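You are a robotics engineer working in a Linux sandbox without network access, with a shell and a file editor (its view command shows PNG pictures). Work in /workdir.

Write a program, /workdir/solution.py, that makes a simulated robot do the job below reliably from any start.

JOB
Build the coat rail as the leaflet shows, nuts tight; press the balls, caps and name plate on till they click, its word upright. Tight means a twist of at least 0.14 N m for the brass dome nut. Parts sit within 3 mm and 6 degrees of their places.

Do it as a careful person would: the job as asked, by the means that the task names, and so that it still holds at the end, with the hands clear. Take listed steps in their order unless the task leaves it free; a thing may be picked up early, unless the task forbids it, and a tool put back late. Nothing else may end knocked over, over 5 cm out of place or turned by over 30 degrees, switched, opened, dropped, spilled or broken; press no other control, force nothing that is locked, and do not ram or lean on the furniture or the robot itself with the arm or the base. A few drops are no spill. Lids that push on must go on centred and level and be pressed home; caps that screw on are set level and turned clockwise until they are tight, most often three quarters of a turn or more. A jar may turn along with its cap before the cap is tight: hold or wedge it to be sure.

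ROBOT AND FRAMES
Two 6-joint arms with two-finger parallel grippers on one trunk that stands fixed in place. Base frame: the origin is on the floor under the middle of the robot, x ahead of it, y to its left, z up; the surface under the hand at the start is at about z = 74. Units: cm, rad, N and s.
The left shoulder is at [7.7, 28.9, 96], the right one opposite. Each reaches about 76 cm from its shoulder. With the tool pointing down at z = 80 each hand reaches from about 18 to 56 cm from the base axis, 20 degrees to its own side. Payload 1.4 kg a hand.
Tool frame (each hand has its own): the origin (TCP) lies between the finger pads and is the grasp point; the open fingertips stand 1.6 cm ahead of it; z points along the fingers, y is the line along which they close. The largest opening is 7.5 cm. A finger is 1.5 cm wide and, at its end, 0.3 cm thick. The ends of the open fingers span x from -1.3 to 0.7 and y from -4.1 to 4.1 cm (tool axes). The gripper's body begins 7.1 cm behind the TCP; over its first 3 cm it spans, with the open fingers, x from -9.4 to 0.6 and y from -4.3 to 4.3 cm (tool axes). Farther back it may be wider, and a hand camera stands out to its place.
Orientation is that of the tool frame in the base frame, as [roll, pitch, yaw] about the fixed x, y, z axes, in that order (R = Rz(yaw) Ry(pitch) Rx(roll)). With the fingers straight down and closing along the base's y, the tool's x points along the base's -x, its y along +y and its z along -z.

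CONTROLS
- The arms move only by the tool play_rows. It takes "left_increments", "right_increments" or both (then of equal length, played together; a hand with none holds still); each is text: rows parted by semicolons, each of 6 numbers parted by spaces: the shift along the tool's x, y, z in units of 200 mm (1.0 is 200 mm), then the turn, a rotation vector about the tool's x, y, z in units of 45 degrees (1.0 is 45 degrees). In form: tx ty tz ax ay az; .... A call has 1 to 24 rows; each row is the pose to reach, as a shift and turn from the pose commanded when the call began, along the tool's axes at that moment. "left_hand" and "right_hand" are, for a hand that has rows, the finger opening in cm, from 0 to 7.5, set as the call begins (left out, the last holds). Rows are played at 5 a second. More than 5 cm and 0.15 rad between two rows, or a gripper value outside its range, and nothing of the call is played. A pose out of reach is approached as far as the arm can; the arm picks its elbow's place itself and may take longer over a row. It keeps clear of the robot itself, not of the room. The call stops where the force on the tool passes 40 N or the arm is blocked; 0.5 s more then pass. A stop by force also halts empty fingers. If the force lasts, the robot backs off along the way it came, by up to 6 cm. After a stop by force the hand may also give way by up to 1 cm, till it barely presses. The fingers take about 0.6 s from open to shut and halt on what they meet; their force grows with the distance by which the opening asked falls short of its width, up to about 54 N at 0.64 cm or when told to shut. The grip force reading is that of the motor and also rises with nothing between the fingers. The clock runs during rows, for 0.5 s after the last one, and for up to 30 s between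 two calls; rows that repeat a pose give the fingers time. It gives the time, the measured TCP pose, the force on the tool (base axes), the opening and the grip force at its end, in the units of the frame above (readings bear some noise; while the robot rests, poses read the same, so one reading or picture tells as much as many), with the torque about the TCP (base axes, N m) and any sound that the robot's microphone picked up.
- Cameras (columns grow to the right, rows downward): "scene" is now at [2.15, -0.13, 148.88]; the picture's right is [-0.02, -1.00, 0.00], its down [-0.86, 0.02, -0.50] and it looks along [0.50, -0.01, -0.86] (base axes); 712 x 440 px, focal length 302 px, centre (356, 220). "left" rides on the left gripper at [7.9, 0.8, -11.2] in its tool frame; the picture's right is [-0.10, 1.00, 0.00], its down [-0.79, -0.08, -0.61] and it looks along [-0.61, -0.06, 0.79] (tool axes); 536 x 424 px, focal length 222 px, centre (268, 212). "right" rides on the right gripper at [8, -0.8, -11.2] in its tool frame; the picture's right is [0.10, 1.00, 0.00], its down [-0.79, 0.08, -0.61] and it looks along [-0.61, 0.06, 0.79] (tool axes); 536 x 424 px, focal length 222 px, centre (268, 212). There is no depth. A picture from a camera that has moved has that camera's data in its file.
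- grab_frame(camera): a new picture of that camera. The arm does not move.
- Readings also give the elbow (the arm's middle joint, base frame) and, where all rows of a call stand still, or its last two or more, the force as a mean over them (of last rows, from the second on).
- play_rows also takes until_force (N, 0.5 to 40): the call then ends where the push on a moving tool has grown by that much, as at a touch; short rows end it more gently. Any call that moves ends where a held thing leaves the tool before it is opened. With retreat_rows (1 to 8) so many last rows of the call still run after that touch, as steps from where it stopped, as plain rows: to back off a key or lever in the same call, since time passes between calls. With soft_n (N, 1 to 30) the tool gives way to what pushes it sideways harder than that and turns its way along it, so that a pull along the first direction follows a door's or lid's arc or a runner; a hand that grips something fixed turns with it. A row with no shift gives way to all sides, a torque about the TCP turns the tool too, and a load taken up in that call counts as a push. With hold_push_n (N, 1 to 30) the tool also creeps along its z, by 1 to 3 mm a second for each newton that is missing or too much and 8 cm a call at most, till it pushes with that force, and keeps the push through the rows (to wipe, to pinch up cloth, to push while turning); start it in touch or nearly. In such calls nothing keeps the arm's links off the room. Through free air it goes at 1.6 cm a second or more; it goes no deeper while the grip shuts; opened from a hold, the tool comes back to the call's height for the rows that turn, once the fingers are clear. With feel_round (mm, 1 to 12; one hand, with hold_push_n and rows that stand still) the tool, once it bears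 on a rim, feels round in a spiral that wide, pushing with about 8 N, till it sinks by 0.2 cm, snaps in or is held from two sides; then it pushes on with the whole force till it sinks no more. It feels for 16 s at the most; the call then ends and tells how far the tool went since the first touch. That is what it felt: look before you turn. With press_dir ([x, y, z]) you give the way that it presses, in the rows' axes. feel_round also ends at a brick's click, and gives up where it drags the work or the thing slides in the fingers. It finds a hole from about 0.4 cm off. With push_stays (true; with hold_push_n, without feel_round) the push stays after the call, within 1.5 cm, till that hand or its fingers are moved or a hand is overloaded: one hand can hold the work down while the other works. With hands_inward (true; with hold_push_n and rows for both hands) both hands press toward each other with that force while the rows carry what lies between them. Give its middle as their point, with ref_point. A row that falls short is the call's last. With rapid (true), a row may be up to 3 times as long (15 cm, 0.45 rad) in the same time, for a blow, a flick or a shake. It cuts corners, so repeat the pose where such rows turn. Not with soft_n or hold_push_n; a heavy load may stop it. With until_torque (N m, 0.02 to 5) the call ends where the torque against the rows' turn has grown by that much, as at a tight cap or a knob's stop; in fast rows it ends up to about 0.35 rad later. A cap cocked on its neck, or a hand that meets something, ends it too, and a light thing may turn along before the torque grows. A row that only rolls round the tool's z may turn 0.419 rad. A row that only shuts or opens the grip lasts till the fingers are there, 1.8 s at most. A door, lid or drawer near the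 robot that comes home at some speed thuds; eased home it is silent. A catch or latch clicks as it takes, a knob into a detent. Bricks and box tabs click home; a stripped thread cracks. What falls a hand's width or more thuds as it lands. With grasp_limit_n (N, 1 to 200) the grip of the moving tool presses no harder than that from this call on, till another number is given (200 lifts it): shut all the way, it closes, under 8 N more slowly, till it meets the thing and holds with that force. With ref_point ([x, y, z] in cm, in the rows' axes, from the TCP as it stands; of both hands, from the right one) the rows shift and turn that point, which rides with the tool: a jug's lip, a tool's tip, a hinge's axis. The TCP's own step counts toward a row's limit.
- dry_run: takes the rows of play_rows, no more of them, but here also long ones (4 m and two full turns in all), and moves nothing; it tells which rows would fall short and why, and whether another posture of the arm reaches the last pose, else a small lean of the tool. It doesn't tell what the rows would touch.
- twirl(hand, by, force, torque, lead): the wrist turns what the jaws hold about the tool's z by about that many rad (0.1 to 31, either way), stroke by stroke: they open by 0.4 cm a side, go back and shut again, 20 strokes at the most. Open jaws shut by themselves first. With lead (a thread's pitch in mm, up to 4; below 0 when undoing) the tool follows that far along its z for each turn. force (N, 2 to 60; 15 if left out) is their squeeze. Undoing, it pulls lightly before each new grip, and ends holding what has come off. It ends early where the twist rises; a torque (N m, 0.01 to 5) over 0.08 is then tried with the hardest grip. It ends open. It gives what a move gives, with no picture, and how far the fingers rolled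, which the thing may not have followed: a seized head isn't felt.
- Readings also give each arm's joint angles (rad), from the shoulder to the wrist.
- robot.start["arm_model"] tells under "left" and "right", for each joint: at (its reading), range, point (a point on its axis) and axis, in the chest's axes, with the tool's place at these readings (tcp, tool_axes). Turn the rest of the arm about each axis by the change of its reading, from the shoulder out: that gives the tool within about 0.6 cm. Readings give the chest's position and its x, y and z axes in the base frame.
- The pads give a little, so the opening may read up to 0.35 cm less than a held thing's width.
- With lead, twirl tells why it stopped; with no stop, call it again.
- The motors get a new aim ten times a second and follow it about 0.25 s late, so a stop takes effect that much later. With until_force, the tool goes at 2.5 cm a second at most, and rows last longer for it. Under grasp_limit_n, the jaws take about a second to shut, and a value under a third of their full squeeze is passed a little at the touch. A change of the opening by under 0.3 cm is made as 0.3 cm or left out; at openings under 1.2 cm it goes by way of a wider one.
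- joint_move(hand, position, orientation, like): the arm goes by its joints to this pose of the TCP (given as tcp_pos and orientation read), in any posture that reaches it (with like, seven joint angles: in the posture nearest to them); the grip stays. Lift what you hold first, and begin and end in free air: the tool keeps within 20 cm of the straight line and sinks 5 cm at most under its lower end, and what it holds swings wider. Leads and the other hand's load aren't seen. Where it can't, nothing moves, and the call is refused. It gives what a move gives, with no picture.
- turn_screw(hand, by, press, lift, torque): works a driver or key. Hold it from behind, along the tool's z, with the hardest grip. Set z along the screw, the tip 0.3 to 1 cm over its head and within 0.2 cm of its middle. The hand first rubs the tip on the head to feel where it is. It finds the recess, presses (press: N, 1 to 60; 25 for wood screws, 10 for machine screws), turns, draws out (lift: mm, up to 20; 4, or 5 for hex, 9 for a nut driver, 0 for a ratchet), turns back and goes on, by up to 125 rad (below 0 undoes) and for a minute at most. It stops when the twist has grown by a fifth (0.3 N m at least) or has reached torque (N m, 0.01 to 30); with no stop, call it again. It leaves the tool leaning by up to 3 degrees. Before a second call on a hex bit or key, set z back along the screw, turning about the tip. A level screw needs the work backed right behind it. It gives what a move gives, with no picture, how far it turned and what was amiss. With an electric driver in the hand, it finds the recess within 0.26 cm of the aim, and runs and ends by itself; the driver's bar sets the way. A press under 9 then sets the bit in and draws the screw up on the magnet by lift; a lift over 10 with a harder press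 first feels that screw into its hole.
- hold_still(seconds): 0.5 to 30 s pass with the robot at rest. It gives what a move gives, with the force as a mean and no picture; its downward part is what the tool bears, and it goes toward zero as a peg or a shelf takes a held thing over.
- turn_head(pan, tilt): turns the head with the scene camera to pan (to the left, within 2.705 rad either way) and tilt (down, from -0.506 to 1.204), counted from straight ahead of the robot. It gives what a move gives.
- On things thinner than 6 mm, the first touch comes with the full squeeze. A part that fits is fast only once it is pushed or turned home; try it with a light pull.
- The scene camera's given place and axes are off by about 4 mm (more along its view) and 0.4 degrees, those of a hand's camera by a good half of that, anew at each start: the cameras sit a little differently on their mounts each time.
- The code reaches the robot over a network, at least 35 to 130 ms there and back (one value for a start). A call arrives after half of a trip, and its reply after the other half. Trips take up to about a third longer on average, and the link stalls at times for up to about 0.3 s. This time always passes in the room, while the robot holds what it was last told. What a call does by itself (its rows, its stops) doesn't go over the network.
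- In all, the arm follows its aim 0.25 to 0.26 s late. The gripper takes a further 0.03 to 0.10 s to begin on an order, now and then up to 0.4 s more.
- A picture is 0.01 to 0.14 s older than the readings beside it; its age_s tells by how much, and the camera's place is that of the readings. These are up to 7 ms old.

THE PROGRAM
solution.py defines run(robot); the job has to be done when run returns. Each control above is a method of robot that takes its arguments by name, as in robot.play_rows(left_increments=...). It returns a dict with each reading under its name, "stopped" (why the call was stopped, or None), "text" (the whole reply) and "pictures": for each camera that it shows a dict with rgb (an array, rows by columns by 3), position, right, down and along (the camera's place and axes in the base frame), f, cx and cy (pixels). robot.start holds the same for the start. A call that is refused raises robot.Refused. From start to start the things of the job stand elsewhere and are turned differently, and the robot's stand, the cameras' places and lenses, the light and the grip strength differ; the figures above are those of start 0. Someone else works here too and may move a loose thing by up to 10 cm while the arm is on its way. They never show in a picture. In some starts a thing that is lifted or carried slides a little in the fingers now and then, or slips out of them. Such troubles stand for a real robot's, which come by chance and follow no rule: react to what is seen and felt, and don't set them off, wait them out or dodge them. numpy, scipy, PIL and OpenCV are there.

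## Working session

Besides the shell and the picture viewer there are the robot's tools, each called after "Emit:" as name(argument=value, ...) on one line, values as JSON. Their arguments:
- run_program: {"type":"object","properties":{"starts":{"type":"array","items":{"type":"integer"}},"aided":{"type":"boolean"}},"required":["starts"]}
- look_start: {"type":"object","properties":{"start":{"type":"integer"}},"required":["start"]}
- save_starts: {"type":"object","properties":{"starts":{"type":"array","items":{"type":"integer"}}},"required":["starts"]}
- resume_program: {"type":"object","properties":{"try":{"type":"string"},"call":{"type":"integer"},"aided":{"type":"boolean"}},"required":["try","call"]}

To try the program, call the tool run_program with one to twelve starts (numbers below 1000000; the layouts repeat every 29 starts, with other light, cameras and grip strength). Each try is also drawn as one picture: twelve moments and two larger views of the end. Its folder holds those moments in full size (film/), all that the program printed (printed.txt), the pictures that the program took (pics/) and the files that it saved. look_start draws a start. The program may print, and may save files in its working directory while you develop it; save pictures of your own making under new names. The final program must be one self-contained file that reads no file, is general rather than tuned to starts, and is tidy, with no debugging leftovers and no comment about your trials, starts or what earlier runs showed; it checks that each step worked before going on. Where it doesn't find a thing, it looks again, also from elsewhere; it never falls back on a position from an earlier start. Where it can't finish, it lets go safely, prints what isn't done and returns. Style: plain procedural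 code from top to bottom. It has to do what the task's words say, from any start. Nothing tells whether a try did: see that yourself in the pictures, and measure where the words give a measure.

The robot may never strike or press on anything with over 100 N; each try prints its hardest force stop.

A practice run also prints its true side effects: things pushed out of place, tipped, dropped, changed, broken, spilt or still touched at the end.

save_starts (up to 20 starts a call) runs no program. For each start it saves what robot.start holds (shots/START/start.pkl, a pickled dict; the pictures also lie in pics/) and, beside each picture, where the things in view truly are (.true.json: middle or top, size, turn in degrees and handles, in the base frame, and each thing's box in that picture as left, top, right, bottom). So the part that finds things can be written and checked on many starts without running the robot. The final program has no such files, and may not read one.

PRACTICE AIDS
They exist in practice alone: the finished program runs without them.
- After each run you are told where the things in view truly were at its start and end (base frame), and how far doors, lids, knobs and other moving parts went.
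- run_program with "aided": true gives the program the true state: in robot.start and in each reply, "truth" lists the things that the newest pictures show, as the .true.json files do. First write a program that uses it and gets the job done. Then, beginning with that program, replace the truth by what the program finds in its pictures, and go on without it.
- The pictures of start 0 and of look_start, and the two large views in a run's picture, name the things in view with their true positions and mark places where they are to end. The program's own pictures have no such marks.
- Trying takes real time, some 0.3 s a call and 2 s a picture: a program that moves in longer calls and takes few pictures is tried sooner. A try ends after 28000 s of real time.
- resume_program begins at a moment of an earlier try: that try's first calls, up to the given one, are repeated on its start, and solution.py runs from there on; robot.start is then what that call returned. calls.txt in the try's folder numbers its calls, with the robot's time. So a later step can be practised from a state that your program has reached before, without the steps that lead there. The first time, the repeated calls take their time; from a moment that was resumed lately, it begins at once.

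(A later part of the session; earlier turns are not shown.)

```bash
cd /workdir/dev; cat m1_base.py m1b_shapes.py
```

```text
"""Builds the coat rail: back plates, hooks, nuts, balls, caps and name plate.

The arms' readings are off by millimetres and degrees, so the program first
calibrates both arms from their own cameras.  Every part is then found with
the head camera, measured with a hand camera just before it is taken, turned
upright on the table where need be, fitted by feel and checked by sight.
Lengths are in cm, angles in rad, forces in N.
"""
from types import SimpleNamespace

import cv2
import numpy as np
from scipy import sparse
from scipy.optimize import least_squares, minimize
from scipy.spatial.transform import Rotation

cv2.setNumThreads(1)

# Everything that the program knows about the robot and the table.
W = SimpleNamespace()

TABLE = 74.0
UP = np.array([0.0, 0.0, 1.0])
SIDE = {"left": 1, "right": -1}


class Trouble(Exception):
    """A step did not work."""


# ---------------------------------------------------------------- geometry

def rot(axis, angle):
    """Rotation matrices about a coordinate axis."""
    angle = np.asarray(angle, float)
    i, j = (axis + 1) % 3, (axis + 2) % 3
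    m = np.zeros(angle.shape + (3, 3))
    m[..., axis, axis] = 1
    m[..., i, i] = m[..., j, j] = np.cos(angle)
    m[..., j, i] = np.sin(angle)
    m[..., i, j] = -m[..., j, i]
    return m


def turn(vector):
    return Rotation.from_rotvec(vector).as_matrix()


def turn_of(matrix):
    return Rotation.from_matrix(matrix).as_rotvec()


def pose(position=(0, 0, 0), axes=np.eye(3)):
    """4 x 4 poses from positions and axes (either may be a stack)."""
    position, axes = np.asarray(position, float), np.asarray(axes, float)
    t = np.zeros(np.broadcast_shapes(position.shape[:-1], axes.shape[:-2]) + (4, 4))
    t[..., :3, :3], t[..., :3, 3], t[..., 3, 3] = axes, position, 1
    return t


def inverse(t):
    axes = np.swapaxes(t[..., :3, :3], -1, -2)
    return pose(-(axes @ t[..., :3, 3:])[..., 0], axes)


def apply(t, points):
    """Points of a pose's own frame, in the outer frame."""
    points = np.asarray(points, float)
    if points.ndim == 1:
        return t[..., :3, :3] @ points + t[..., :3, 3]
    return points @ np.swapaxes(t[..., :3, :3], -1, -2) + t[..., None, :3, 3]


def shifted(t, by):
    """A pose moved along the base axes."""
    return pose(t[..., :3, 3] + by, t[..., :3, :3])


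def unit(v):
    return v / (np.linalg.norm(v, axis=-1, keepdims=True) + 1e-12)


def wrap(angle):
    return (angle + np.pi) % (2 * np.pi) - np.pi


def yaw_of(t):
    return np.arctan2(t[..., 1, 0], t[..., 0, 0])


def pointing(yaw, pitch=0.0, lean=0.0):
    """Tool axes: fingers down, facing yaw, pitched that way and leant sideways."""
    return rot(2, yaw) @ rot(1, -np.asarray(pitch)) @ rot(0, lean) @ np.diag([-1.0, 1, -1])


# -------------------------------------------------------------- kinematics
# Joints: azimuth, shoulder, elbow, wrist pitch, wrist lean, wrist roll.

UPPER_ARM, FOREARM, WRIST, HAND = 26.4, np.array([-6, 0, 24.5]), 7.4, np.array([4.4, 0, 16.63])
LOWEST = np.array([-2.4, -0.7, 0.52, -1.5, -1.2, -2.0])
HIGHEST = np.array([2.4, 1.9, 2.5, 1.5, 1.2, 2.0])
# Where a hand's camera sits in the tool frame, before calibration.
MOUNT = {"left": pose([7.95, 0.78, -11.21], turn([-0.4965, -0.548, 1.6012])),
         "right": pose([7.95, -0.78, -11.21], turn([-0.533, -0.4838, 1.415]))}


def arm_base(hand):
    return np.array([6.0, 30.0 * SIDE[hand], 96.0])


def forward(hand, q):
    axes = rot(2, q[..., 0])
    p = arm_base(hand) + axes @ [2.0, 0, 0]
    for joint, link in ((1, UPPER_ARM * UP), (2, FOREARM), (3, WRIST * UP)):
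        axes = axes @ rot(1, q[..., joint])
        p = p + axes @ link
    axes = axes @ rot(0, q[..., 4]) @ rot(2, q[..., 5])
    return pose(p + axes @ HAND, axes)


def backward(hand, t):
    """Joint angles for tool poses; the elbow reads 0 where they are out of reach."""
    w = apply(t, -HAND) - arm_base(hand)
    azimuth = np.arctan2(w[..., 1], w[..., 0])
    m = rot(2, -azimuth) @ t[..., :3, :3]
    pitch = np.arctan2(m[..., 0, 2], m[..., 2, 2]) % (2 * np.pi)
    x = np.hypot(w[..., 0], w[..., 1]) - 2 - WRIST * np.sin(pitch)
    z = w[..., 2] - WRIST * np.cos(pitch)
    fore = np.linalg.norm(FOREARM)
    cosine = (x * x + z * z - UPPER_ARM ** 2 - fore ** 2) / (2 * UPPER_ARM * fore)
    bend = np.arccos(np.clip(cosine, -1, 1))
    shoulder = np.arctan2(x, z) - np.arctan2(fore * np.sin(bend), UPPER_ARM + fore * np.cos(bend))
    elbow = bend + np.arctan2(-FOREARM[0], FOREARM[2])
    return np.stack([azimuth, shoulder, np.where(cosine < 1, elbow, 0), pitch - shoulder - elbow,
                     -np.arcsin(np.clip(m[..., 1, 2], -1, 1)),
                     np.arctan2(m[..., 1, 0], m[..., 1, 1])], -1)


def sag(q):
    """How far the links hang beyond their motors under their own weight."""
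    upper, fore, wrist = np.moveaxis(np.cumsum(q[..., 1:4], -1), -1, 0)
    ahead = (rot(1, wrist) @ rot(0, q[..., 4]))[..., 2]
    load4 = 0.73 * np.sin(wrist) + 0.71 * ahead[..., 0]
    load3 = load4 + 4.57 * np.sin(fore) - 1.12 * np.cos(fore)
    load = np.stack([0 * upper, load3 + 7.75 * np.sin(upper), load3, load4,
                     -0.71 * ahead[..., 1] * np.cos(wrist), 0 * upper], -1)
    return np.radians(load * [0, 0.04, 0.045, 0.31, 0.57, 0]
                      + np.tanh(20 * load) * [0, 0.18, 0.08, 0.105, 0.055, 0])


def footing(hand, errors):
    """How an arm's base is out of place.

    An arm's errors are 6 joint offsets, the shift and turn of its camera, and
    the shift and tilt of its base.  The readings make up for most of the shift
    that the wrist's pitch offset gives the tool."""
    shift = errors[12:15] + [22 * errors[3], 0, -0.1]
    return pose(arm_base(hand) + shift, rot(0, errors[15]) @ rot(1, errors[16] - 0.01)) @ pose(-arm_base(hand))


def true_pose(hand, q, errors=None):
    """The tool's true pose at these motor angles."""
    errors = W.errors[hand] if errors is None else errors
    return footing(hand, errors) @ forward(hand, q + errors[:6] + sag(q))


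def mount(hand, errors=None):
    errors = W.errors[hand] if errors is None else errors
    return shifted(MOUNT[hand] @ pose(axes=turn(errors[9:12])), errors[6:9])


def motors_for(hand, t):
    q = backward(hand, inverse(footing(hand, W.errors[hand])) @ t) - W.errors[hand][:6]
    return q - sag(q)


def joint_room(q):
    """The least distance of the joints from their ends; below 0 is out of reach."""
    return np.minimum(q - LOWEST, HIGHEST - q).min(-1)


def read_pose(hand):
    axes = Rotation.from_euler("xyz", W.reply[hand + "_orientation"]).as_matrix()
    return pose(W.reply[hand + "_tcp_pos"], axes)


def motors(hand):
    return backward(hand, read_pose(hand))


def tool(hand):
    return true_pose(hand, motors(hand))


def force(hand):
    return np.array(W.reply[hand + "_contact_force"], float)


def gap(hand):
    return W.reply[hand + "_finger_gap"]


# ------------------------------------------------------------------ motion

def steps_between(poses):
    """Shift and turn from each pose of a path to the next."""
    shift = np.linalg.norm(np.diff(poses[:, :3, 3], axis=0), axis=1)
    return shift, Rotation.from_matrix((inverse(poses[:-1]) @ poses[1:])[:, :3, :3]).magnitude()


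def line(start, end, step=1.0, swing=0.1):
    """Poses on the straight way from one to the other, without the first."""
    shift, spin = end[:3, 3] - start[:3, 3], turn_of(end[:3, :3] @ start[:3, :3].T)
    n = int(max(np.linalg.norm(shift) / step, np.linalg.norm(spin) / swing) + 0.999) or 1
    part = np.arange(1, n + 1)[:, None] / n
    return pose(start[:3, 3] + part * shift, turn(part * spin) @ start[:3, :3])


def play(hand, path, opening=None, free=True, **options):
    """Plays true tool poses as rows.  Returns whether all of them were played.

    W.aim holds the pose that the motors were last told.  After a move through
    free air it is drawn toward the reading, so that repeating a pose closes in
    on it."""
    rows = forward(hand, motors_for(hand, np.asarray(path)))
    shift, spin = steps_between(np.concatenate([W.aim[hand][None], rows]))
    most = 0.44 if options.get("rapid") else 0.145
    if shift.max() > 4.8 or spin.max() > most:
        ends = zip([W.aim[hand]] + list(rows), rows)
        rows = np.concatenate([line(a, b, 4.8, most) for a, b in ends])
    if opening is not None:
        options[hand + "_hand"] = float(np.clip(opening, 0, 7.5))
    for first in range(0, len(rows), 24):
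        batch = rows[first:first + 24]
        local = inverse(W.aim[hand]) @ batch
        numbers = np.c_[local[:, :3, 3] / 20, turn_of(local[:, :3, :3]) / (np.pi / 4)]
        options[hand + "_increments"] = ";".join(" ".join("%.5f" % x for x in row) for row in numbers)
        W.reply = W.robot.play_rows(**options)
        options.pop(hand + "_hand", None)
        W.snapped |= "snap" in W.reply["text"] or "click" in W.reply["text"]
        if W.reply["stopped"] or "out of reach" in W.reply["text"]:
            W.aim[hand] = read_pose(hand)
            return False
        W.aim[hand] = batch[-1]
    if free:
        reading = read_pose(hand)
        spin = turn_of(reading[:3, :3] @ W.aim[hand][:3, :3].T)
        W.aim[hand] = pose((W.aim[hand][:3, 3] + reading[:3, 3]) / 2, turn(spin / 2) @ W.aim[hand][:3, :3])
    return True


def aimed(hand):
    """The true pose that the hand was last sent to."""
    return true_pose(hand, backward(hand, W.aim[hand]))


def settle(hand, target, within=0.06, point=(0, 0, 0), tries=6):
    """Repeats a pose in free air till a point of the tool rests that near its place."""
    for _ in range(tries):
        if np.linalg.norm((apply(tool(hand), point) - apply(target, point)) * [1, 1, 0.6]) < within:
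            break
        play(hand, [target])


def parking(hand):
    """A pose that leaves the head's view free.  A wall stands close on the right."""
    yaw, out = (1.6, 32) if hand == "left" else (-0.45, 22)
    return pose(arm_base(hand) + rot(2, yaw) @ [out, 0, 2], pointing(yaw, 0.1))


def begin(robot):
    W.robot, W.reply = robot, robot.start
    W.errors = {hand: np.zeros(17) for hand in SIDE}
    W.aim = {hand: read_pose(hand) for hand in SIDE}
    W.head_error = np.zeros(6)
    W.parts, W.fitted, W.held, W.working, W.snapped = [], [], None, None, False
    # What was taken for a part from afar, but was none.
    W.mirages = []
    # After a mishap, choices are varied at random by this whim.
    W.rng, W.whim = np.random.default_rng(0), 0.0


# ------------------------------------------------------------------ shapes
# A shape is a list of convex pieces, each given by its corners.

def lathe(profile, at=(0, 0, 0), n=20):
    """A round piece from its (radius, height) profile."""
    around = np.linspace(0, 2 * np.pi, n, endpoint=False)
    return np.array([(r * np.cos(a), r * np.sin(a), z) for r, z in profile for a in around]) + at


def slab(half_x, half_y, low, high, radius=0.0, at=(0, 0, 0)):
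    """A box whose upright edges are rounded."""
    corner = lathe([(radius, low), (radius, high)], n=16 if radius else 1)
    return np.concatenate([corner + [sx * (half_x - radius), sy * (half_y - radius), 0]
                           for sx in (1, -1) for sy in (1, -1)]) + at


def tube(spine, radius):
    """Pieces of a round rod that bends in the xz plane."""
    spine = np.asarray(spine, float)
    along = np.gradient(spine, axis=0)
    rings = [lathe([(radius, 0)], n=12) @ rot(1, np.arctan2(d[0], d[2])).T + p for p, d in zip(spine, along)]
    return [np.r_[a, b] for a, b in zip(rings, rings[1:])]


# A finger, level by level from its tip: z, least x, its thickness there, and that at its other edge.
FINGER = np.array([[1.6, -0.9, 0.2, 0.2], [1.2, -1.3, 0.27, 0.27], [0, -2.2, 0.5, 0.5], [-1.2, -3.2, 0.8, 0.9],
                   [-2.6, -4.5, 1.15, 1.5], [-3.8, -6.0, 1.5, 2.2], [-4.8, -8.0, 1.8, 2.8], [-5.5, -9.4, 2.0, 3.2],
                   [-7.0, -9.4, 2.0, 3.2]])
FINGER_EDGE = 0.7


def finger_shape(opening):
    levels = [np.array([(x, opening / 2 + y, z) for x in (least, FINGER_EDGE) for y in (0, thick)])
              for z, least, _, thick in FINGER]
    return [np.r_[a, b] * [1, side, 1] for a, b in zip(levels, levels[1:]) for side in (1, -1)]


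# Every part's frame has its origin on the underside, and in the finished rail
# the rail's axes: x away from the robot, y along the rail, z up.
HOOK_TIP = np.array([-4.28, 0, 6.0])
HOOK_SPINE = [(-4.05, 0, 0.58), (-4.85, 0, 0.58), (-5.46, 0, 0.85), (-6.04, 0, 1.6), (-6.23, 0, 2.5),
              (-6.0, 0, 3.4), (-5.38, 0, 4.1), (-4.58, 0, 4.8), (-4.28, 0, 5.45)]
HOOK_PIN = lathe([(0.25, 0), (0.25, 0.75)], HOOK_TIP)
SHAPES = {
    "plate": [slab(3.88, 1.69, 0, 0.4, 0.7)],
    "hook": [slab(3.24, 0.9, 0, 0.43, 0.55, (-1.75, 0, 0)), *tube(HOOK_SPINE, 0.46),
             lathe([(0.46, -0.6), (0.6, -0.15), (0.6, 0)], HOOK_TIP)],
    "nut": [lathe([(1.06, 0), (1.06, 1.07), (0.84, 1.4), (0.27, 1.7)])],
    "ball": [lathe([(0.62, 0), (1.1, 0.43), (1.1, 1.35), (0.9, 1.72), (0.45, 2.0)])],
    "cap": [lathe([(1.03, 0), (1.03, 0.88), (0.78, 1.15)])],
    "name": [slab(1.3, 2.77, 0, 1.0)]}
ROUND = ("nut", "ball", "cap")
MIDDLE = {kind: (np.concatenate(shape).min(0) + np.concatenate(shape).max(0)) / 2 for kind, shape in SHAPES.items()}
# The ways in which a part lies still, the upright one first.
RESTS = {"plate": [np.eye(3)],
         "hook": [np.eye(3), rot(0, 1.65), rot(0, -1.65)],
         "name": [np.eye(3), rot(1, np.pi), rot(1, np.pi / 2), rot(1, -np.pi / 2)],
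         **{kind: [np.eye(3), rot(1, np.pi / 2), rot(1, -np.pi / 2), rot(1, np.pi)] for kind in ROUND}}

# The frames of the fixtures lie in the middle of their tops.
RAIL_TOP, STATIONS, SCREWS = 76.6, (14.5, 6.5, -6.5, -14.5), (19.22, -19.22)
STUD_X, PIN_X, SCREW_X = 1.71, -0.69, -0.09
STUD = lathe([(0.29, 0), (0.29, 1.38), (0.21, 1.48)])
PIN = lathe([(0.21, 0), (0.21, 0.88), (0.13, 0.98)])
SCREW = lathe([(0.52, 0), (0.52, 0.41)])
CLIP = slab(0.55, 1.94, 0, 0.3)
STEEL = ([STUD + [STUD_X, y, 0] for y in STATIONS] + [PIN + [PIN_X, y, 0] for y in STATIONS]
         + [SCREW + [SCREW_X, y, 0] for y in SCREWS] + [CLIP + [SCREW_X, 0, 0]])
# Half sizes of the table top, the rail's jig, the plates' rack and the caps' peg board.
TOP, JIG, RACK, BOARD = (41.5, 80.0), (6.7, 23.0), (4.0, 14.7), (10.65, 8.05)
FIXTURES = {
    "table": [slab(*TOP, -9, 0), slab(90, 5, -9, 90, at=(0, -85.5, 0))],
    "rail": [slab(5, 21.15, -3, 0), slab(*JIG, -3, -2), slab(4, 22.8, -3, -0.6),
             *(slab(6.7, 3.5, -3, -0.6, at=(0, y, 0)) for y in (16.9, -16.9)), *STEEL],
    "rack": [slab(*RACK, -1, 0), *(slab(0.38, 14.5, -1, 0.9, at=(x, 0, 0)) for x in (2.45, -2.45))],
    "board": [slab(*BOARD, -1, 0), *(slab(0.6, 0.6, -1, 1.0, at=(5.35 * x, 5.35 * y, 0))
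                                     for x in (-1.5, -0.5, 0.5, 1.5) for y in (-1, 0, 1))]}
# The leaflet leans back from its lower edge.
SHEET = np.array([[0, 21, 0], [0, -21, 0], [14.85, -21, 25.7], [14.85, 21, 25.7]])
# The platform that the arms stand on, and the robot's trunk, in the base frame.
BODY = [slab(18, 45, 60, 90, at=(0.5, 0, 0)), slab(16, 44, 60, 110, at=(-3, 0, 0))]
```

```bash
cd /workdir/dev; cat m90_plan.py m91_handle.py
```

```text
# ------------------------------------------------------------------- grips

# In the tool frame: where the pads meet a part, the fingers' corners, and spheres
# at the gripper's body and camera, which are the first to touch a floor.
PAD = np.array([-0.1, 0, 1.05])
TIPS = np.array([[0.7, 0, 1.6], [-0.9, 0, 1.6], [-1.3, 0, 1.2]])
BULK = np.array([[-9.4, 4.3, -5.5, 0.5], [-9.4, -4.3, -5.5, 0.5], [8.4, 0, -11.6, 2.4]])
# The turns about its own axis that leave a part as it is, clockwise.
TURNS = {"plate": pose(axes=rot(2, [0, np.pi])), "hook": pose()[None], "name": pose()[None],
         **{kind: pose(axes=rot(2, -np.radians(np.arange(0, 360, 10)))) for kind in ROUND}}


def tip_height(t):
    return apply(t, TIPS)[..., 2].min(-1)


def level_grip(t, floor):
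    """Whether the fingers close level and the rest of the hand stays above a floor."""
    return ((apply(t, BULK[:, :3])[..., 2] - BULK[:, 3]).min(-1) > floor) & (np.abs(t[..., 2, 1]) < 0.2)


def grips_on(kind, contact, width, yaws, pitches, low=0.2, cost=0.0, final=True):
    """Grips round a point of a part, with the fingers at least low above whatever side it rests on."""
    yaw, pitch = (np.radians(angles).ravel() for angles in np.meshgrid(yaws, pitches))
    t = pose(contact, pointing(yaw, pitch)) @ pose(-PAD)
    for rest in RESTS[kind]:
        lying = resting(kind, rest, np.zeros(3)) @ t
        rise = np.maximum(low - tip_height(lying), 0)
        t = shifted(t, np.outer(rise * level_grip(lying, -rise), rest[2]))
    grips = np.recarray(len(t), [("pose", float, (4, 4)), ("width", float), ("cost", float), ("final", bool)])
    grips.pose, grips.width, grips.cost = t, width, cost + 0.5 * np.minimum(np.abs(pitch - 0.2), 1)
    grips.final = final & level_grip(t, 0)
    return grips


def all_grips():
    steep, all_round = np.arange(-30, 51, 10), np.arange(-170, 181, 10)
    grips = {
        "plate": [grips_on("plate", [x, 0, 0.2], 3.36, [0], steep, low, abs(x) + cost)
                  for x in (0, -1, 1) for low, cost in ((-0.25, 0), (-0.03, 2.5))],
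        "hook": [grips_on("hook", [-1.9, 0, 0.2], 1.8, [0, 180], steep, -0.03),
                 grips_on("hook", HOOK_TIP - [0, 0, 0.2], 1.2, np.arange(0, 360, 22.5), np.arange(-30, 141, 10), 0.1, 1, False)],
        "nut": [grips_on("nut", [0, 0, 0.65], 2.14, [0], all_round)],
        "ball": [grips_on("ball", [0, 0, 0.85], 2.2, [0], all_round, 0.25)],
        "cap": [grips_on("cap", [0, 0, 0.5], 2.05, [0], all_round)],
        "name": [grips_on("name", [0, 0, 0.5], 5.54, [0, 180], all_round),
                 grips_on("name", [0, 0, 0.5], 2.6, [90, 270], steep)]}
    return {kind: np.concatenate(sets).view(np.recarray) for kind, sets in grips.items()}


GRIPS = all_grips()
CRAMPED = 8


def hand_room(tools, opening, boxes, heights=(0.3,), stride=1):
    """How clear the hand is at these heights above tool poses, with a margin round its bulk."""
    balls = hand_balls(opening)[::-stride]
    balls[:, 3] += 0.5 * ramp(balls[:, 2], -1, -10)
    return np.concatenate([clearance(shifted(tools[i:i + 400, None], np.outer(heights, UP)), balls, boxes, 0.6).min(1)
                           for i in range(0, len(tools), 400)])


def effort(hand, tools, widths, boxes, possible=True, rough=False):
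    """How awkward it is to grip at these tool poses: above CRAMPED the fingers may scrape, infinite cannot be done."""
    cost = np.where(np.broadcast_to(possible, tools.shape[:-2]), 0.0, np.inf)
    for height in (0, 2.5):
        which = np.isfinite(cost)
        room = reach_room(hand, shifted(tools[which], height * UP))
        cost[which] += np.where(room > 0.04, 0.7 * ramp(room, 0.4, 0), np.inf)
    for width in np.unique(widths):
        which = np.isfinite(cost) & (widths == width)
        if which.any():
            loose = hand_room(tools[which], width + 1.6, boxes, stride=3 if rough else 1)
            tight = loose if rough else hand_room(tools[which], width + 0.7, boxes, (0.3, 1.2, 2.4))
            scrape = np.where(tight > (0.12 if rough else -0.4), CRAMPED + 40 * (0.12 - tight), np.inf)
            cost[which] += 2 * ramp(loose, 0.25, -0.2) + np.where(tight > 0.12, 0, scrape)
    return cost


def opening_for(t, width, boxes):
    """How wide to open the fingers round a part at this tool pose."""
    for spare, margin in ((1.5, 0.18), (0.85, 0.05)):
        if hand_room(t[None], width + spare, boxes, (0.3, 1.2, 2.4))[0] > margin:
            return width + spare
    return width + 0.5


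def over(floor, tools):
    """Tool poses raised as far as their fingers would reach below a floor, and by how much."""
    rise = np.maximum(floor - tip_height(tools), 0)
    return shifted(tools, rise[..., None] * UP), rise


def free_strokes(cost):
    """For each turn of a hand about a nut, how many steps it can go on clockwise, and the cost of such strokes."""
    ahead = np.array([np.roll(cost, -i, -1) for i in range(19)])
    steps = 4 + np.cumprod(ahead[5:] < CRAMPED, 0).sum(0)
    return steps, ahead[:5].max(0) + 20 / steps


def seat_effort(hand, kind, seat, grips, boxes):
    """The costs of fitting a part, for each grip and each turn of the part."""
    tools = over(seat[2, 3], (seat @ TURNS[kind])[None] @ grips.pose[:, None])[0]
    cost = effort(hand, tools, grips.width[:, None], boxes, grips.final[:, None])
    return free_strokes(cost)[1] if kind == "nut" else cost


def put_effort(hand, places, grips, boxes, rough=False):
    """The tool poses and costs of putting a part on the table, and how far it is left to drop."""
    tools, drop = over(TABLE, places[..., None, :, :] @ grips.pose)
    cost = effort(hand, tools, grips.width, boxes, (drop < 0.33) & level_grip(tools, TABLE), rough)
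    return tools, cost + 3 * drop, drop


def free_spots(kind, boxes):
    """Well spread places on the table that have room for a part, and how crowded they are."""
    size = np.linalg.norm((np.concatenate(SHAPES[kind]) - MIDDLE[kind])[:, :2], axis=1).max()
    spots = level_grid(pose([44, 0, TABLE]), 21, 66, 1.5).reshape(-1, 3)
    distance = np.hypot(spots[:, 0] - 6, np.abs(spots[:, 1]) - 30)
    spots = spots[on_table(spots, size + 3) & (distance < 56)]
    room = clearance(pose(spots + 0.3 * UP), np.zeros((1, 4)), boxes[1:], size + 6) - size
    liking, chosen = room - 0.03 * np.abs(spots[:, 1]) - 0.05 * spots[:, 0] + W.rng.random(len(room)) * W.whim, []
    liking[room < 1.5] = -np.inf
    while np.isfinite(liking.max()) and len(chosen) < 30:
        chosen.append(liking.argmax())
        spacing = 5 if abs(spots[chosen[-1], 1]) < 15 else 9
        liking[np.linalg.norm(spots - spots[chosen[-1]], axis=1) < spacing] = -np.inf
    return spots[chosen], ramp(room[chosen], 6, 1)


def staging(part, to_seat, boxes):
    """Ways of putting a part down to take it anew, till it is in a grip that suits its seat.

    Returns the poses on the table, the cost from each on, and the cost from each hand and grip on."""
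    kind, grips = part.kind, GRIPS[part.kind]
    overturned = part.pose[2, 2] < 0.4 and kind not in ("plate", "hook")
    rests, leans = (np.array(RESTS[kind]), np.array([0, 0.22, -0.22])) if overturned else (np.eye(3)[None], np.zeros(1))
    axes = rot(2, np.radians(np.arange(0, 360, 30))) @ rot(1, leans)[:, None] @ rests[:, None, None]
    spots, crowding = free_spots(kind, boxes)
    places = resting(kind, axes, spots[:, None, None, None])
    # The axes are hand, spot, rest, lean, yaw and grip.
    put, drop = map(np.array, zip(*[put_effort(hand, places, grips, boxes, True)[1:] for hand in SIDE]))
    take = np.where(drop < 0.06, put + grips.cost, np.inf)[:, :, :, :1]
    to_put = np.full(to_seat.shape, np.inf)
    for _ in range(4):
        onward = np.where(rests[:, 2:, 2] > 0.9, np.minimum(to_seat, to_put)[:, None], to_put[:, None])
        rest_of_way = (take + onward[:, None, :, None, None]).min((0, 5))
        if kind in ROUND:
            standing = np.abs(rests[:, 2, 2]) > 0.9
            rest_of_way[:, standing] = rest_of_way[:, standing].min(-1, keepdims=True)
        rest_of_way = rest_of_way + 2.5 + crowding[:, None, None, None] + 3 * np.abs(leans)[:, None]
        to_put = (put + rest_of_way[..., None]).min((1, 2, 3, 4))
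    return places.reshape(-1, 4, 4), rest_of_way.ravel(), to_put


def stands_level(part):
    """Whether a part is upright on something flat, and so fit to go straight to its seat."""
    middle = middle_of(part)
    return (part.pose[2, 2] > 0.993 and abs(part.pose[2, 3] - floor_under(part.kind, middle)) < 0.45
            and (part.kind == "plate" or not within(middle, W.rack, np.add(RACK, 0.8))))


def is_on(part, seat):
    """Whether a part lies on its seat, though maybe not yet fast."""
    off = inverse(seat) @ part.pose
    turned = abs(wrap(yaw_of(off) * len(TURNS[part.kind]))) / len(TURNS[part.kind])
    height = 0.45 if part.kind in ("plate", "hook") else 0.9
    return np.hypot(*off[:2, 3]) < 0.6 and abs(off[2, 3]) < height and off[2, 2] > 0.985 and turned < 0.15


def take_effort(part, hands, boxes):
    """The tool poses and costs of taking a part, for each hand, each turn of the part and each grip."""
    kind, grips = part.kind, GRIPS[part.kind]
    lowest = apply(part.pose, np.concatenate(SHAPES[kind]))[:, 2].min()
    lying = shifted(part.pose, np.clip(floor_under(kind, middle_of(part)) - lowest, 0, 0.3) * UP)
    tools = (lying @ TURNS[kind])[:, None] @ grips.pose
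    boxes = boxes + (boxes_of(SHAPES[kind], lying, 0.9) if kind == "hook" else [])
    cost = np.array([effort(hand, tools, grips.width, boxes, level_grip(tools, TABLE) & (hand in hands)) for hand in SIDE])
    return tools, cost + grips.cost + 4 * np.abs(tools[..., 2, 1])


def in_the_way(part):
    """The loose parts that lie on a part, or else those that keep the fingers from it."""
    others = [one for one in without(W.parts, part) if np.linalg.norm(middle_of(one) - middle_of(part)) < 25]
    if part.kind in ("plate", "name"):
        riders = [one for one in others if one.kind in ROUND and middle_of(one)[2] > middle_of(part)[2] + 0.2
                  and within(middle_of(one), part.pose, SHAPES[part.kind][0].max(0)[:2] + 0.85)]
        if riders:
            return riders
    now = take_effort(part, SIDE, obstacles(part))[1].min()
    if now < CRAMPED:
        return []
    tools, free = take_effort(part, SIDE, fixed_boxes())
    _, turned, grip = np.unravel_index(free.argmin(), free.shape)
    return [one for one in others if free.min() + 4 < now and hand_room(
        tools[turned, grip][None], GRIPS[part.kind].width[grip] + 0.7, part_boxes([one]), (0.3, 1.2, 2.4))[0] < 0.12]


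def plan(part, seat, hands):
    """The best way to take a part with one of these hands; with no seat it is only to be put aside.

    The plan's places are None if the part can go straight to its seat."""
    kind, grips, boxes = part.kind, GRIPS[part.kind], obstacles(part)
    tools, take = take_effort(part, hands, boxes)
    take += W.rng.random(take.shape) * W.whim
    if not np.isfinite(take).any():
        return None
    to_seat, total = np.zeros((2, len(grips))), np.full(take.shape, np.inf)
    if seat is not None:
        to_seat = np.array([seat_effort(hand, kind, seat, grips, boxes).min(1) for hand in SIDE])
        total = take + to_seat[:, None] if stands_level(part) or is_on(part, seat) else total
    places = onward = None
    if not total.min() < take.min() + to_seat.min() + 2.5:
        *ways, to_put = staging(part, to_seat, boxes)
        if (take + to_put[:, None]).min() < total.min():
            total, (places, onward) = take + to_put[:, None], ways
    if not np.isfinite(total.min()):
        return None
    hand, turned, grip = np.unravel_index(total.argmin(), total.shape)
    return SimpleNamespace(hand=list(SIDE)[hand], pose=part.pose @ TURNS[kind][turned], grip=grips[grip:grip + 1].copy(),
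                           opening=opening_for(tools[turned, grip], grips.width[grip], boxes),
                           places=places, onward=onward, cost=total.min())


# ------------------------------------------------- taking and putting down

def nearest_hand(point):
    return min(SIDE, key=lambda hand: np.linalg.norm(point - arm_base(hand)))


def sweep(kind, colour):
    """Looks for a part with the hands' cameras, from the table's front edge on."""
    for spot in level_grid(W.table @ pose([-13, -4, 0]), 20, 63, 18).reshape(-1, 3):
        hand = nearest_hand(spot)
        try:
            view = look_round(hand, spot + 5 * UP, 1)[0]
        except Trouble:
            continue
        found = [part for part in find_all(view, kind, colour, 0)
                 if part.score > 0.5 and np.linalg.norm(middle_of(part) - spot) < 22]
        if found:
            return found[:1]
    return []


def look_for(kind, colour):
    """The loose parts of a kind, looked for from the head and then from nearer by."""
    W.parts = find_parts(look_from_head())
    found = [part for part in W.parts if (part.kind, part.colour) == (kind, colour)]
    if not found:
        found = sweep(kind, colour)
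        W.parts += found
    if not found:
        W.mirages = []
        raise Trouble("no loose %s is to be seen" % kind)
    return found


def measure_neighbours(views, part):
    """Measures the small parts near one, and notes those that the head has missed."""
    view = max(views, key=lambda one: unit(one.pose[:3, 3] - middle_of(part))[2])
    taken = 1 - paint(view, [lathe([(6, -1), (6, 1)])], pose(middle_of(part)))
    if material(part) not in ("red", "green", "blue"):
        taken |= paint(view, SHAPES[part.kind], part.pose, 2)
    known = [one for one in without(W.parts, part) if np.linalg.norm(middle_of(one) - middle_of(part)) < 8]
    for one in known:
        if one.kind in ROUND:
            t, quality = locate(views, one)
            one.pose = t if np.median(quality) > 0.2 else one.pose
        taken |= paint(view, SHAPES[one.kind], one.pose, 2) * (material(one) not in ("red", "green", "blue"))
    for kind in ("nut", "ball"):
        for one in find_all(view, kind, None, taken)[:2]:
            one.pose, quality = locate(views, one)
            note("   neighbour", kind, middle_of(one), one.score, quality)
            if np.sort(quality)[1] > 0.3 and all(np.linalg.norm(middle_of(one) - middle_of(old)) > 1.3 for old in W.parts):
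                W.parts.append(one)


def examine(part, hand):
    """Measures a part and its near neighbours with a hand's camera."""
    D.tag = "examine"
    views = look_round(hand, middle_of(part), 3)
    t, quality = locate(views, part)
    note("examine", hand, material(part), middle_of(part), "->", apply(t, MIDDLE[part.kind]), "tilt %.0f yaw %.0f" % (np.degrees(np.arccos(min(t[2, 2], 1))), np.degrees(yaw_of(t))), quality); truth(t, part.kind)
    if np.median(quality) < (0.5 if part.kind == "name" else 0.15):
        W.mirages.append(part)
        raise Trouble("a %s is not where it was seen" % part.kind)
    part.pose, part.hand = t, hand
    measure_neighbours(views, part)


def as_seen(view, models, t):
    """A known pose as one more picture shows it: the first joint's backlash shifts it sideways."""
    across = rot(2, view.q[0])
    t, quality = fit([view], models, t, [0.04, 0.15, 0.04, 1e-4, 1e-4, 0.003], (5, 3, 2.5), across, 0)
    return t, quality[0]


def holds():
    """Whether the part that was taken is still between the fingers."""
    return W.held is not None and gap(W.held.hand) > W.held.gap - 0.3


def look_at_held():
    """Takes a picture and measures how the held part sits in the fingers."""
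    part = W.held
    view = prepare(grab(part.hand))
    across = rot(2, yaw_of(view.tool @ pose(axes=rot(2, np.pi / 2))) + np.pi / 2)
    spread = [0.06, 0.04, 0.2, 0.01, 0.015 if part.kind in ROUND else 0.04, 1e-4 if part.kind in ROUND else 0.015]
    t, quality = fit([view], outline(part), view.tool @ part.taken, spread, (7, 4, 2.5), across, 0)
    note("   held", across.T @ (t - view.tool @ part.taken)[:3, 3], across.T @ turn_of(t[:3, :3] @ (view.tool @ part.taken)[:3, :3].T), quality, gap(part.hand))
    if not holds() or (quality[0] < 0.12 and part.kind not in ROUND):
        raise Trouble("the %s has slipped" % part.kind)
    part.in_hand = inverse(view.tool) @ t
    view.free &= 1 - paint(view, SHAPES[part.kind], t, 3)
    return view


def lift(hand, by, opening=None):
    """Moves a hand straight up, as far as it reaches."""
    path = line(aimed(hand), shifted(aimed(hand), by * UP), 0.9)
    path = path[np.cumprod(joint_room(motors_for(hand, path)) > 0) > 0]
    return len(path) > 0 and play(hand, path, opening, free=False)


def let_go(hand):
    """Opens the fingers and lifts them off the held part, which stays where it is."""
    part, W.held = W.held, None
    part.pose = tool(hand) @ part.in_hand
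    opening = opening_for(tool(hand), part.grip.width[0], obstacles())
    W.parts.append(part)
    play(hand, [tool(hand)], free=False)
    play(hand, [aimed(hand)], opening, free=False)
    lift(hand, 3)


def grasp(part, way):
    """Closes the fingers on a part."""
    hand, grip, width = way.hand, way.grip.pose[0], way.grip.width[0]
    travel(hand, shifted(way.pose @ grip, 2.3 * UP), way.opening)
    D.tag = "over"
    t, quality = as_seen(prepare(grab(hand)), outline(part), way.pose)
    note("   over", (t - way.pose)[:3, 3], quality)
    if quality < 0.1:
        raise Trouble("a %s has moved" % part.kind)
    target = t @ grip
    before = force(hand)
    if not play(hand, line(aimed(hand), shifted(target, 0.3 * UP), 0.7)) or force(hand)[2] > max(before[2], 0) + 9:
        raise Trouble("the fingers met something")
    play(hand, [target])
    settle(hand, target, 0.1, PAD, 3)
    note("   down", apply(tool(hand), PAD) - apply(target, PAD), force(hand) - before)
    play(hand, [aimed(hand)] * 2, 0, free=False)
    note("   shut", gap(hand), width)
    if not -0.6 < gap(hand) - width < 0.3:
        play(hand, [aimed(hand)], max(way.opening, gap(hand) + 0.5), free=False)
        raise Trouble("the fingers missed a %s" % part.kind)
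    # The fingers draw the part to the middle between them.
    held = inverse(t) @ tool(hand)
    part.taken = part.in_hand = inverse(held @ pose([0, (inverse(held) @ grip)[1, 3], 0]))
    part.hand, part.gap, part.grip = hand, gap(hand), way.grip
    W.held, W.parts = part, without(W.parts, part)


def pick(part, way):
    grasp(part, way)
    lift(way.hand, 3)
    D.tag = "lifted"
    look_at_held()
    part.grip.pose = inverse(part.in_hand)


def height_over(place):
    return (tool(W.held.hand) @ W.held.in_hand)[2, 3] - place[2, 3]


def lower(place, least, push):
    """Lowers the held part step by step till it meets this force, or is sent to that height over a place."""
    hand = W.held.hand
    start, free = aimed(hand), [force(hand)[2]]
    for down in np.arange(0.2, height_over(place) - least + 0.1, 0.2):
        play(hand, [shifted(start, -down * UP)], free=False)
        note("   lower", down, (tool(hand) @ W.held.in_hand - place)[:3, 3], force(hand))
        if force(hand)[2] > min(np.median(free), 1) + push:
            break
        free.append(force(hand)[2])
    return height_over(place)


def put_down(places, onward):
    """Puts the held part on the table in the best of these poses."""
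    part, hand = W.held, W.held.hand
    tools, cost, drop = put_effort(hand, places, part.grip, obstacles())
    best = np.argmin(cost[:, 0] + onward)
    if not np.isfinite(cost[best, 0] + onward[best]):
        raise Trouble("there is no room to put a %s down" % part.kind)
    target = tools[best, 0]
    note("   put", places[best, :3, 3], "tilt %.0f" % np.degrees(np.arccos(min(places[best, 2, 2], 1))), cost[best, 0], onward[best], drop[best, 0])
    travel(hand, shifted(target, 2 * UP))
    before = force(hand)
    play(hand, line(aimed(hand), shifted(target, 0.4 * UP), 0.7))
    lower(target @ part.in_hand, -0.4, 4)
    note("   landed", (tool(hand) - target)[:3, 3], force(hand) - before)
    if not holds():
        raise Trouble("the %s has slipped" % part.kind)
    let_go(hand)
    part.pose = places[best]


def approach(part, seat):
    """A plan for taking a part, made after the hand that is to take it has measured it."""
    way = plan(part, seat, SIDE)
    if way is not None and way.hand != part.hand:
        examine(part, way.hand)
        way = plan(part, seat, [way.hand])
    if way is None:
        raise Trouble("a %s cannot be gripped" % part.kind)
    note("plan", way.hand, "direct" if way.places is None else "staged", way.cost, way.opening, desc(way.pose @ way.grip.pose[0]), way.grip.width)
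    return way


def make_ready(part, seat):
    """Frees a part, and puts it down and takes it anew till it can go straight to its seat.  Returns that last plan."""
    for _ in range(9):
        blockers = in_the_way(part)
        moved = blockers[W.rng.integers(len(blockers))] if blockers else part
        if blockers:
            note("ASIDE", material(moved), middle_of(moved))
            examine(moved, part.hand)
        way = approach(moved, None if blockers else seat)
        if way.places is None:
            return way
        pick(moved, way)
        put_down(way.places, way.onward)
        way = plan(part, seat, SIDE)
        examine(part, way.hand if way else part.hand)
    raise Trouble("a %s cannot be turned upright" % part.kind)
```

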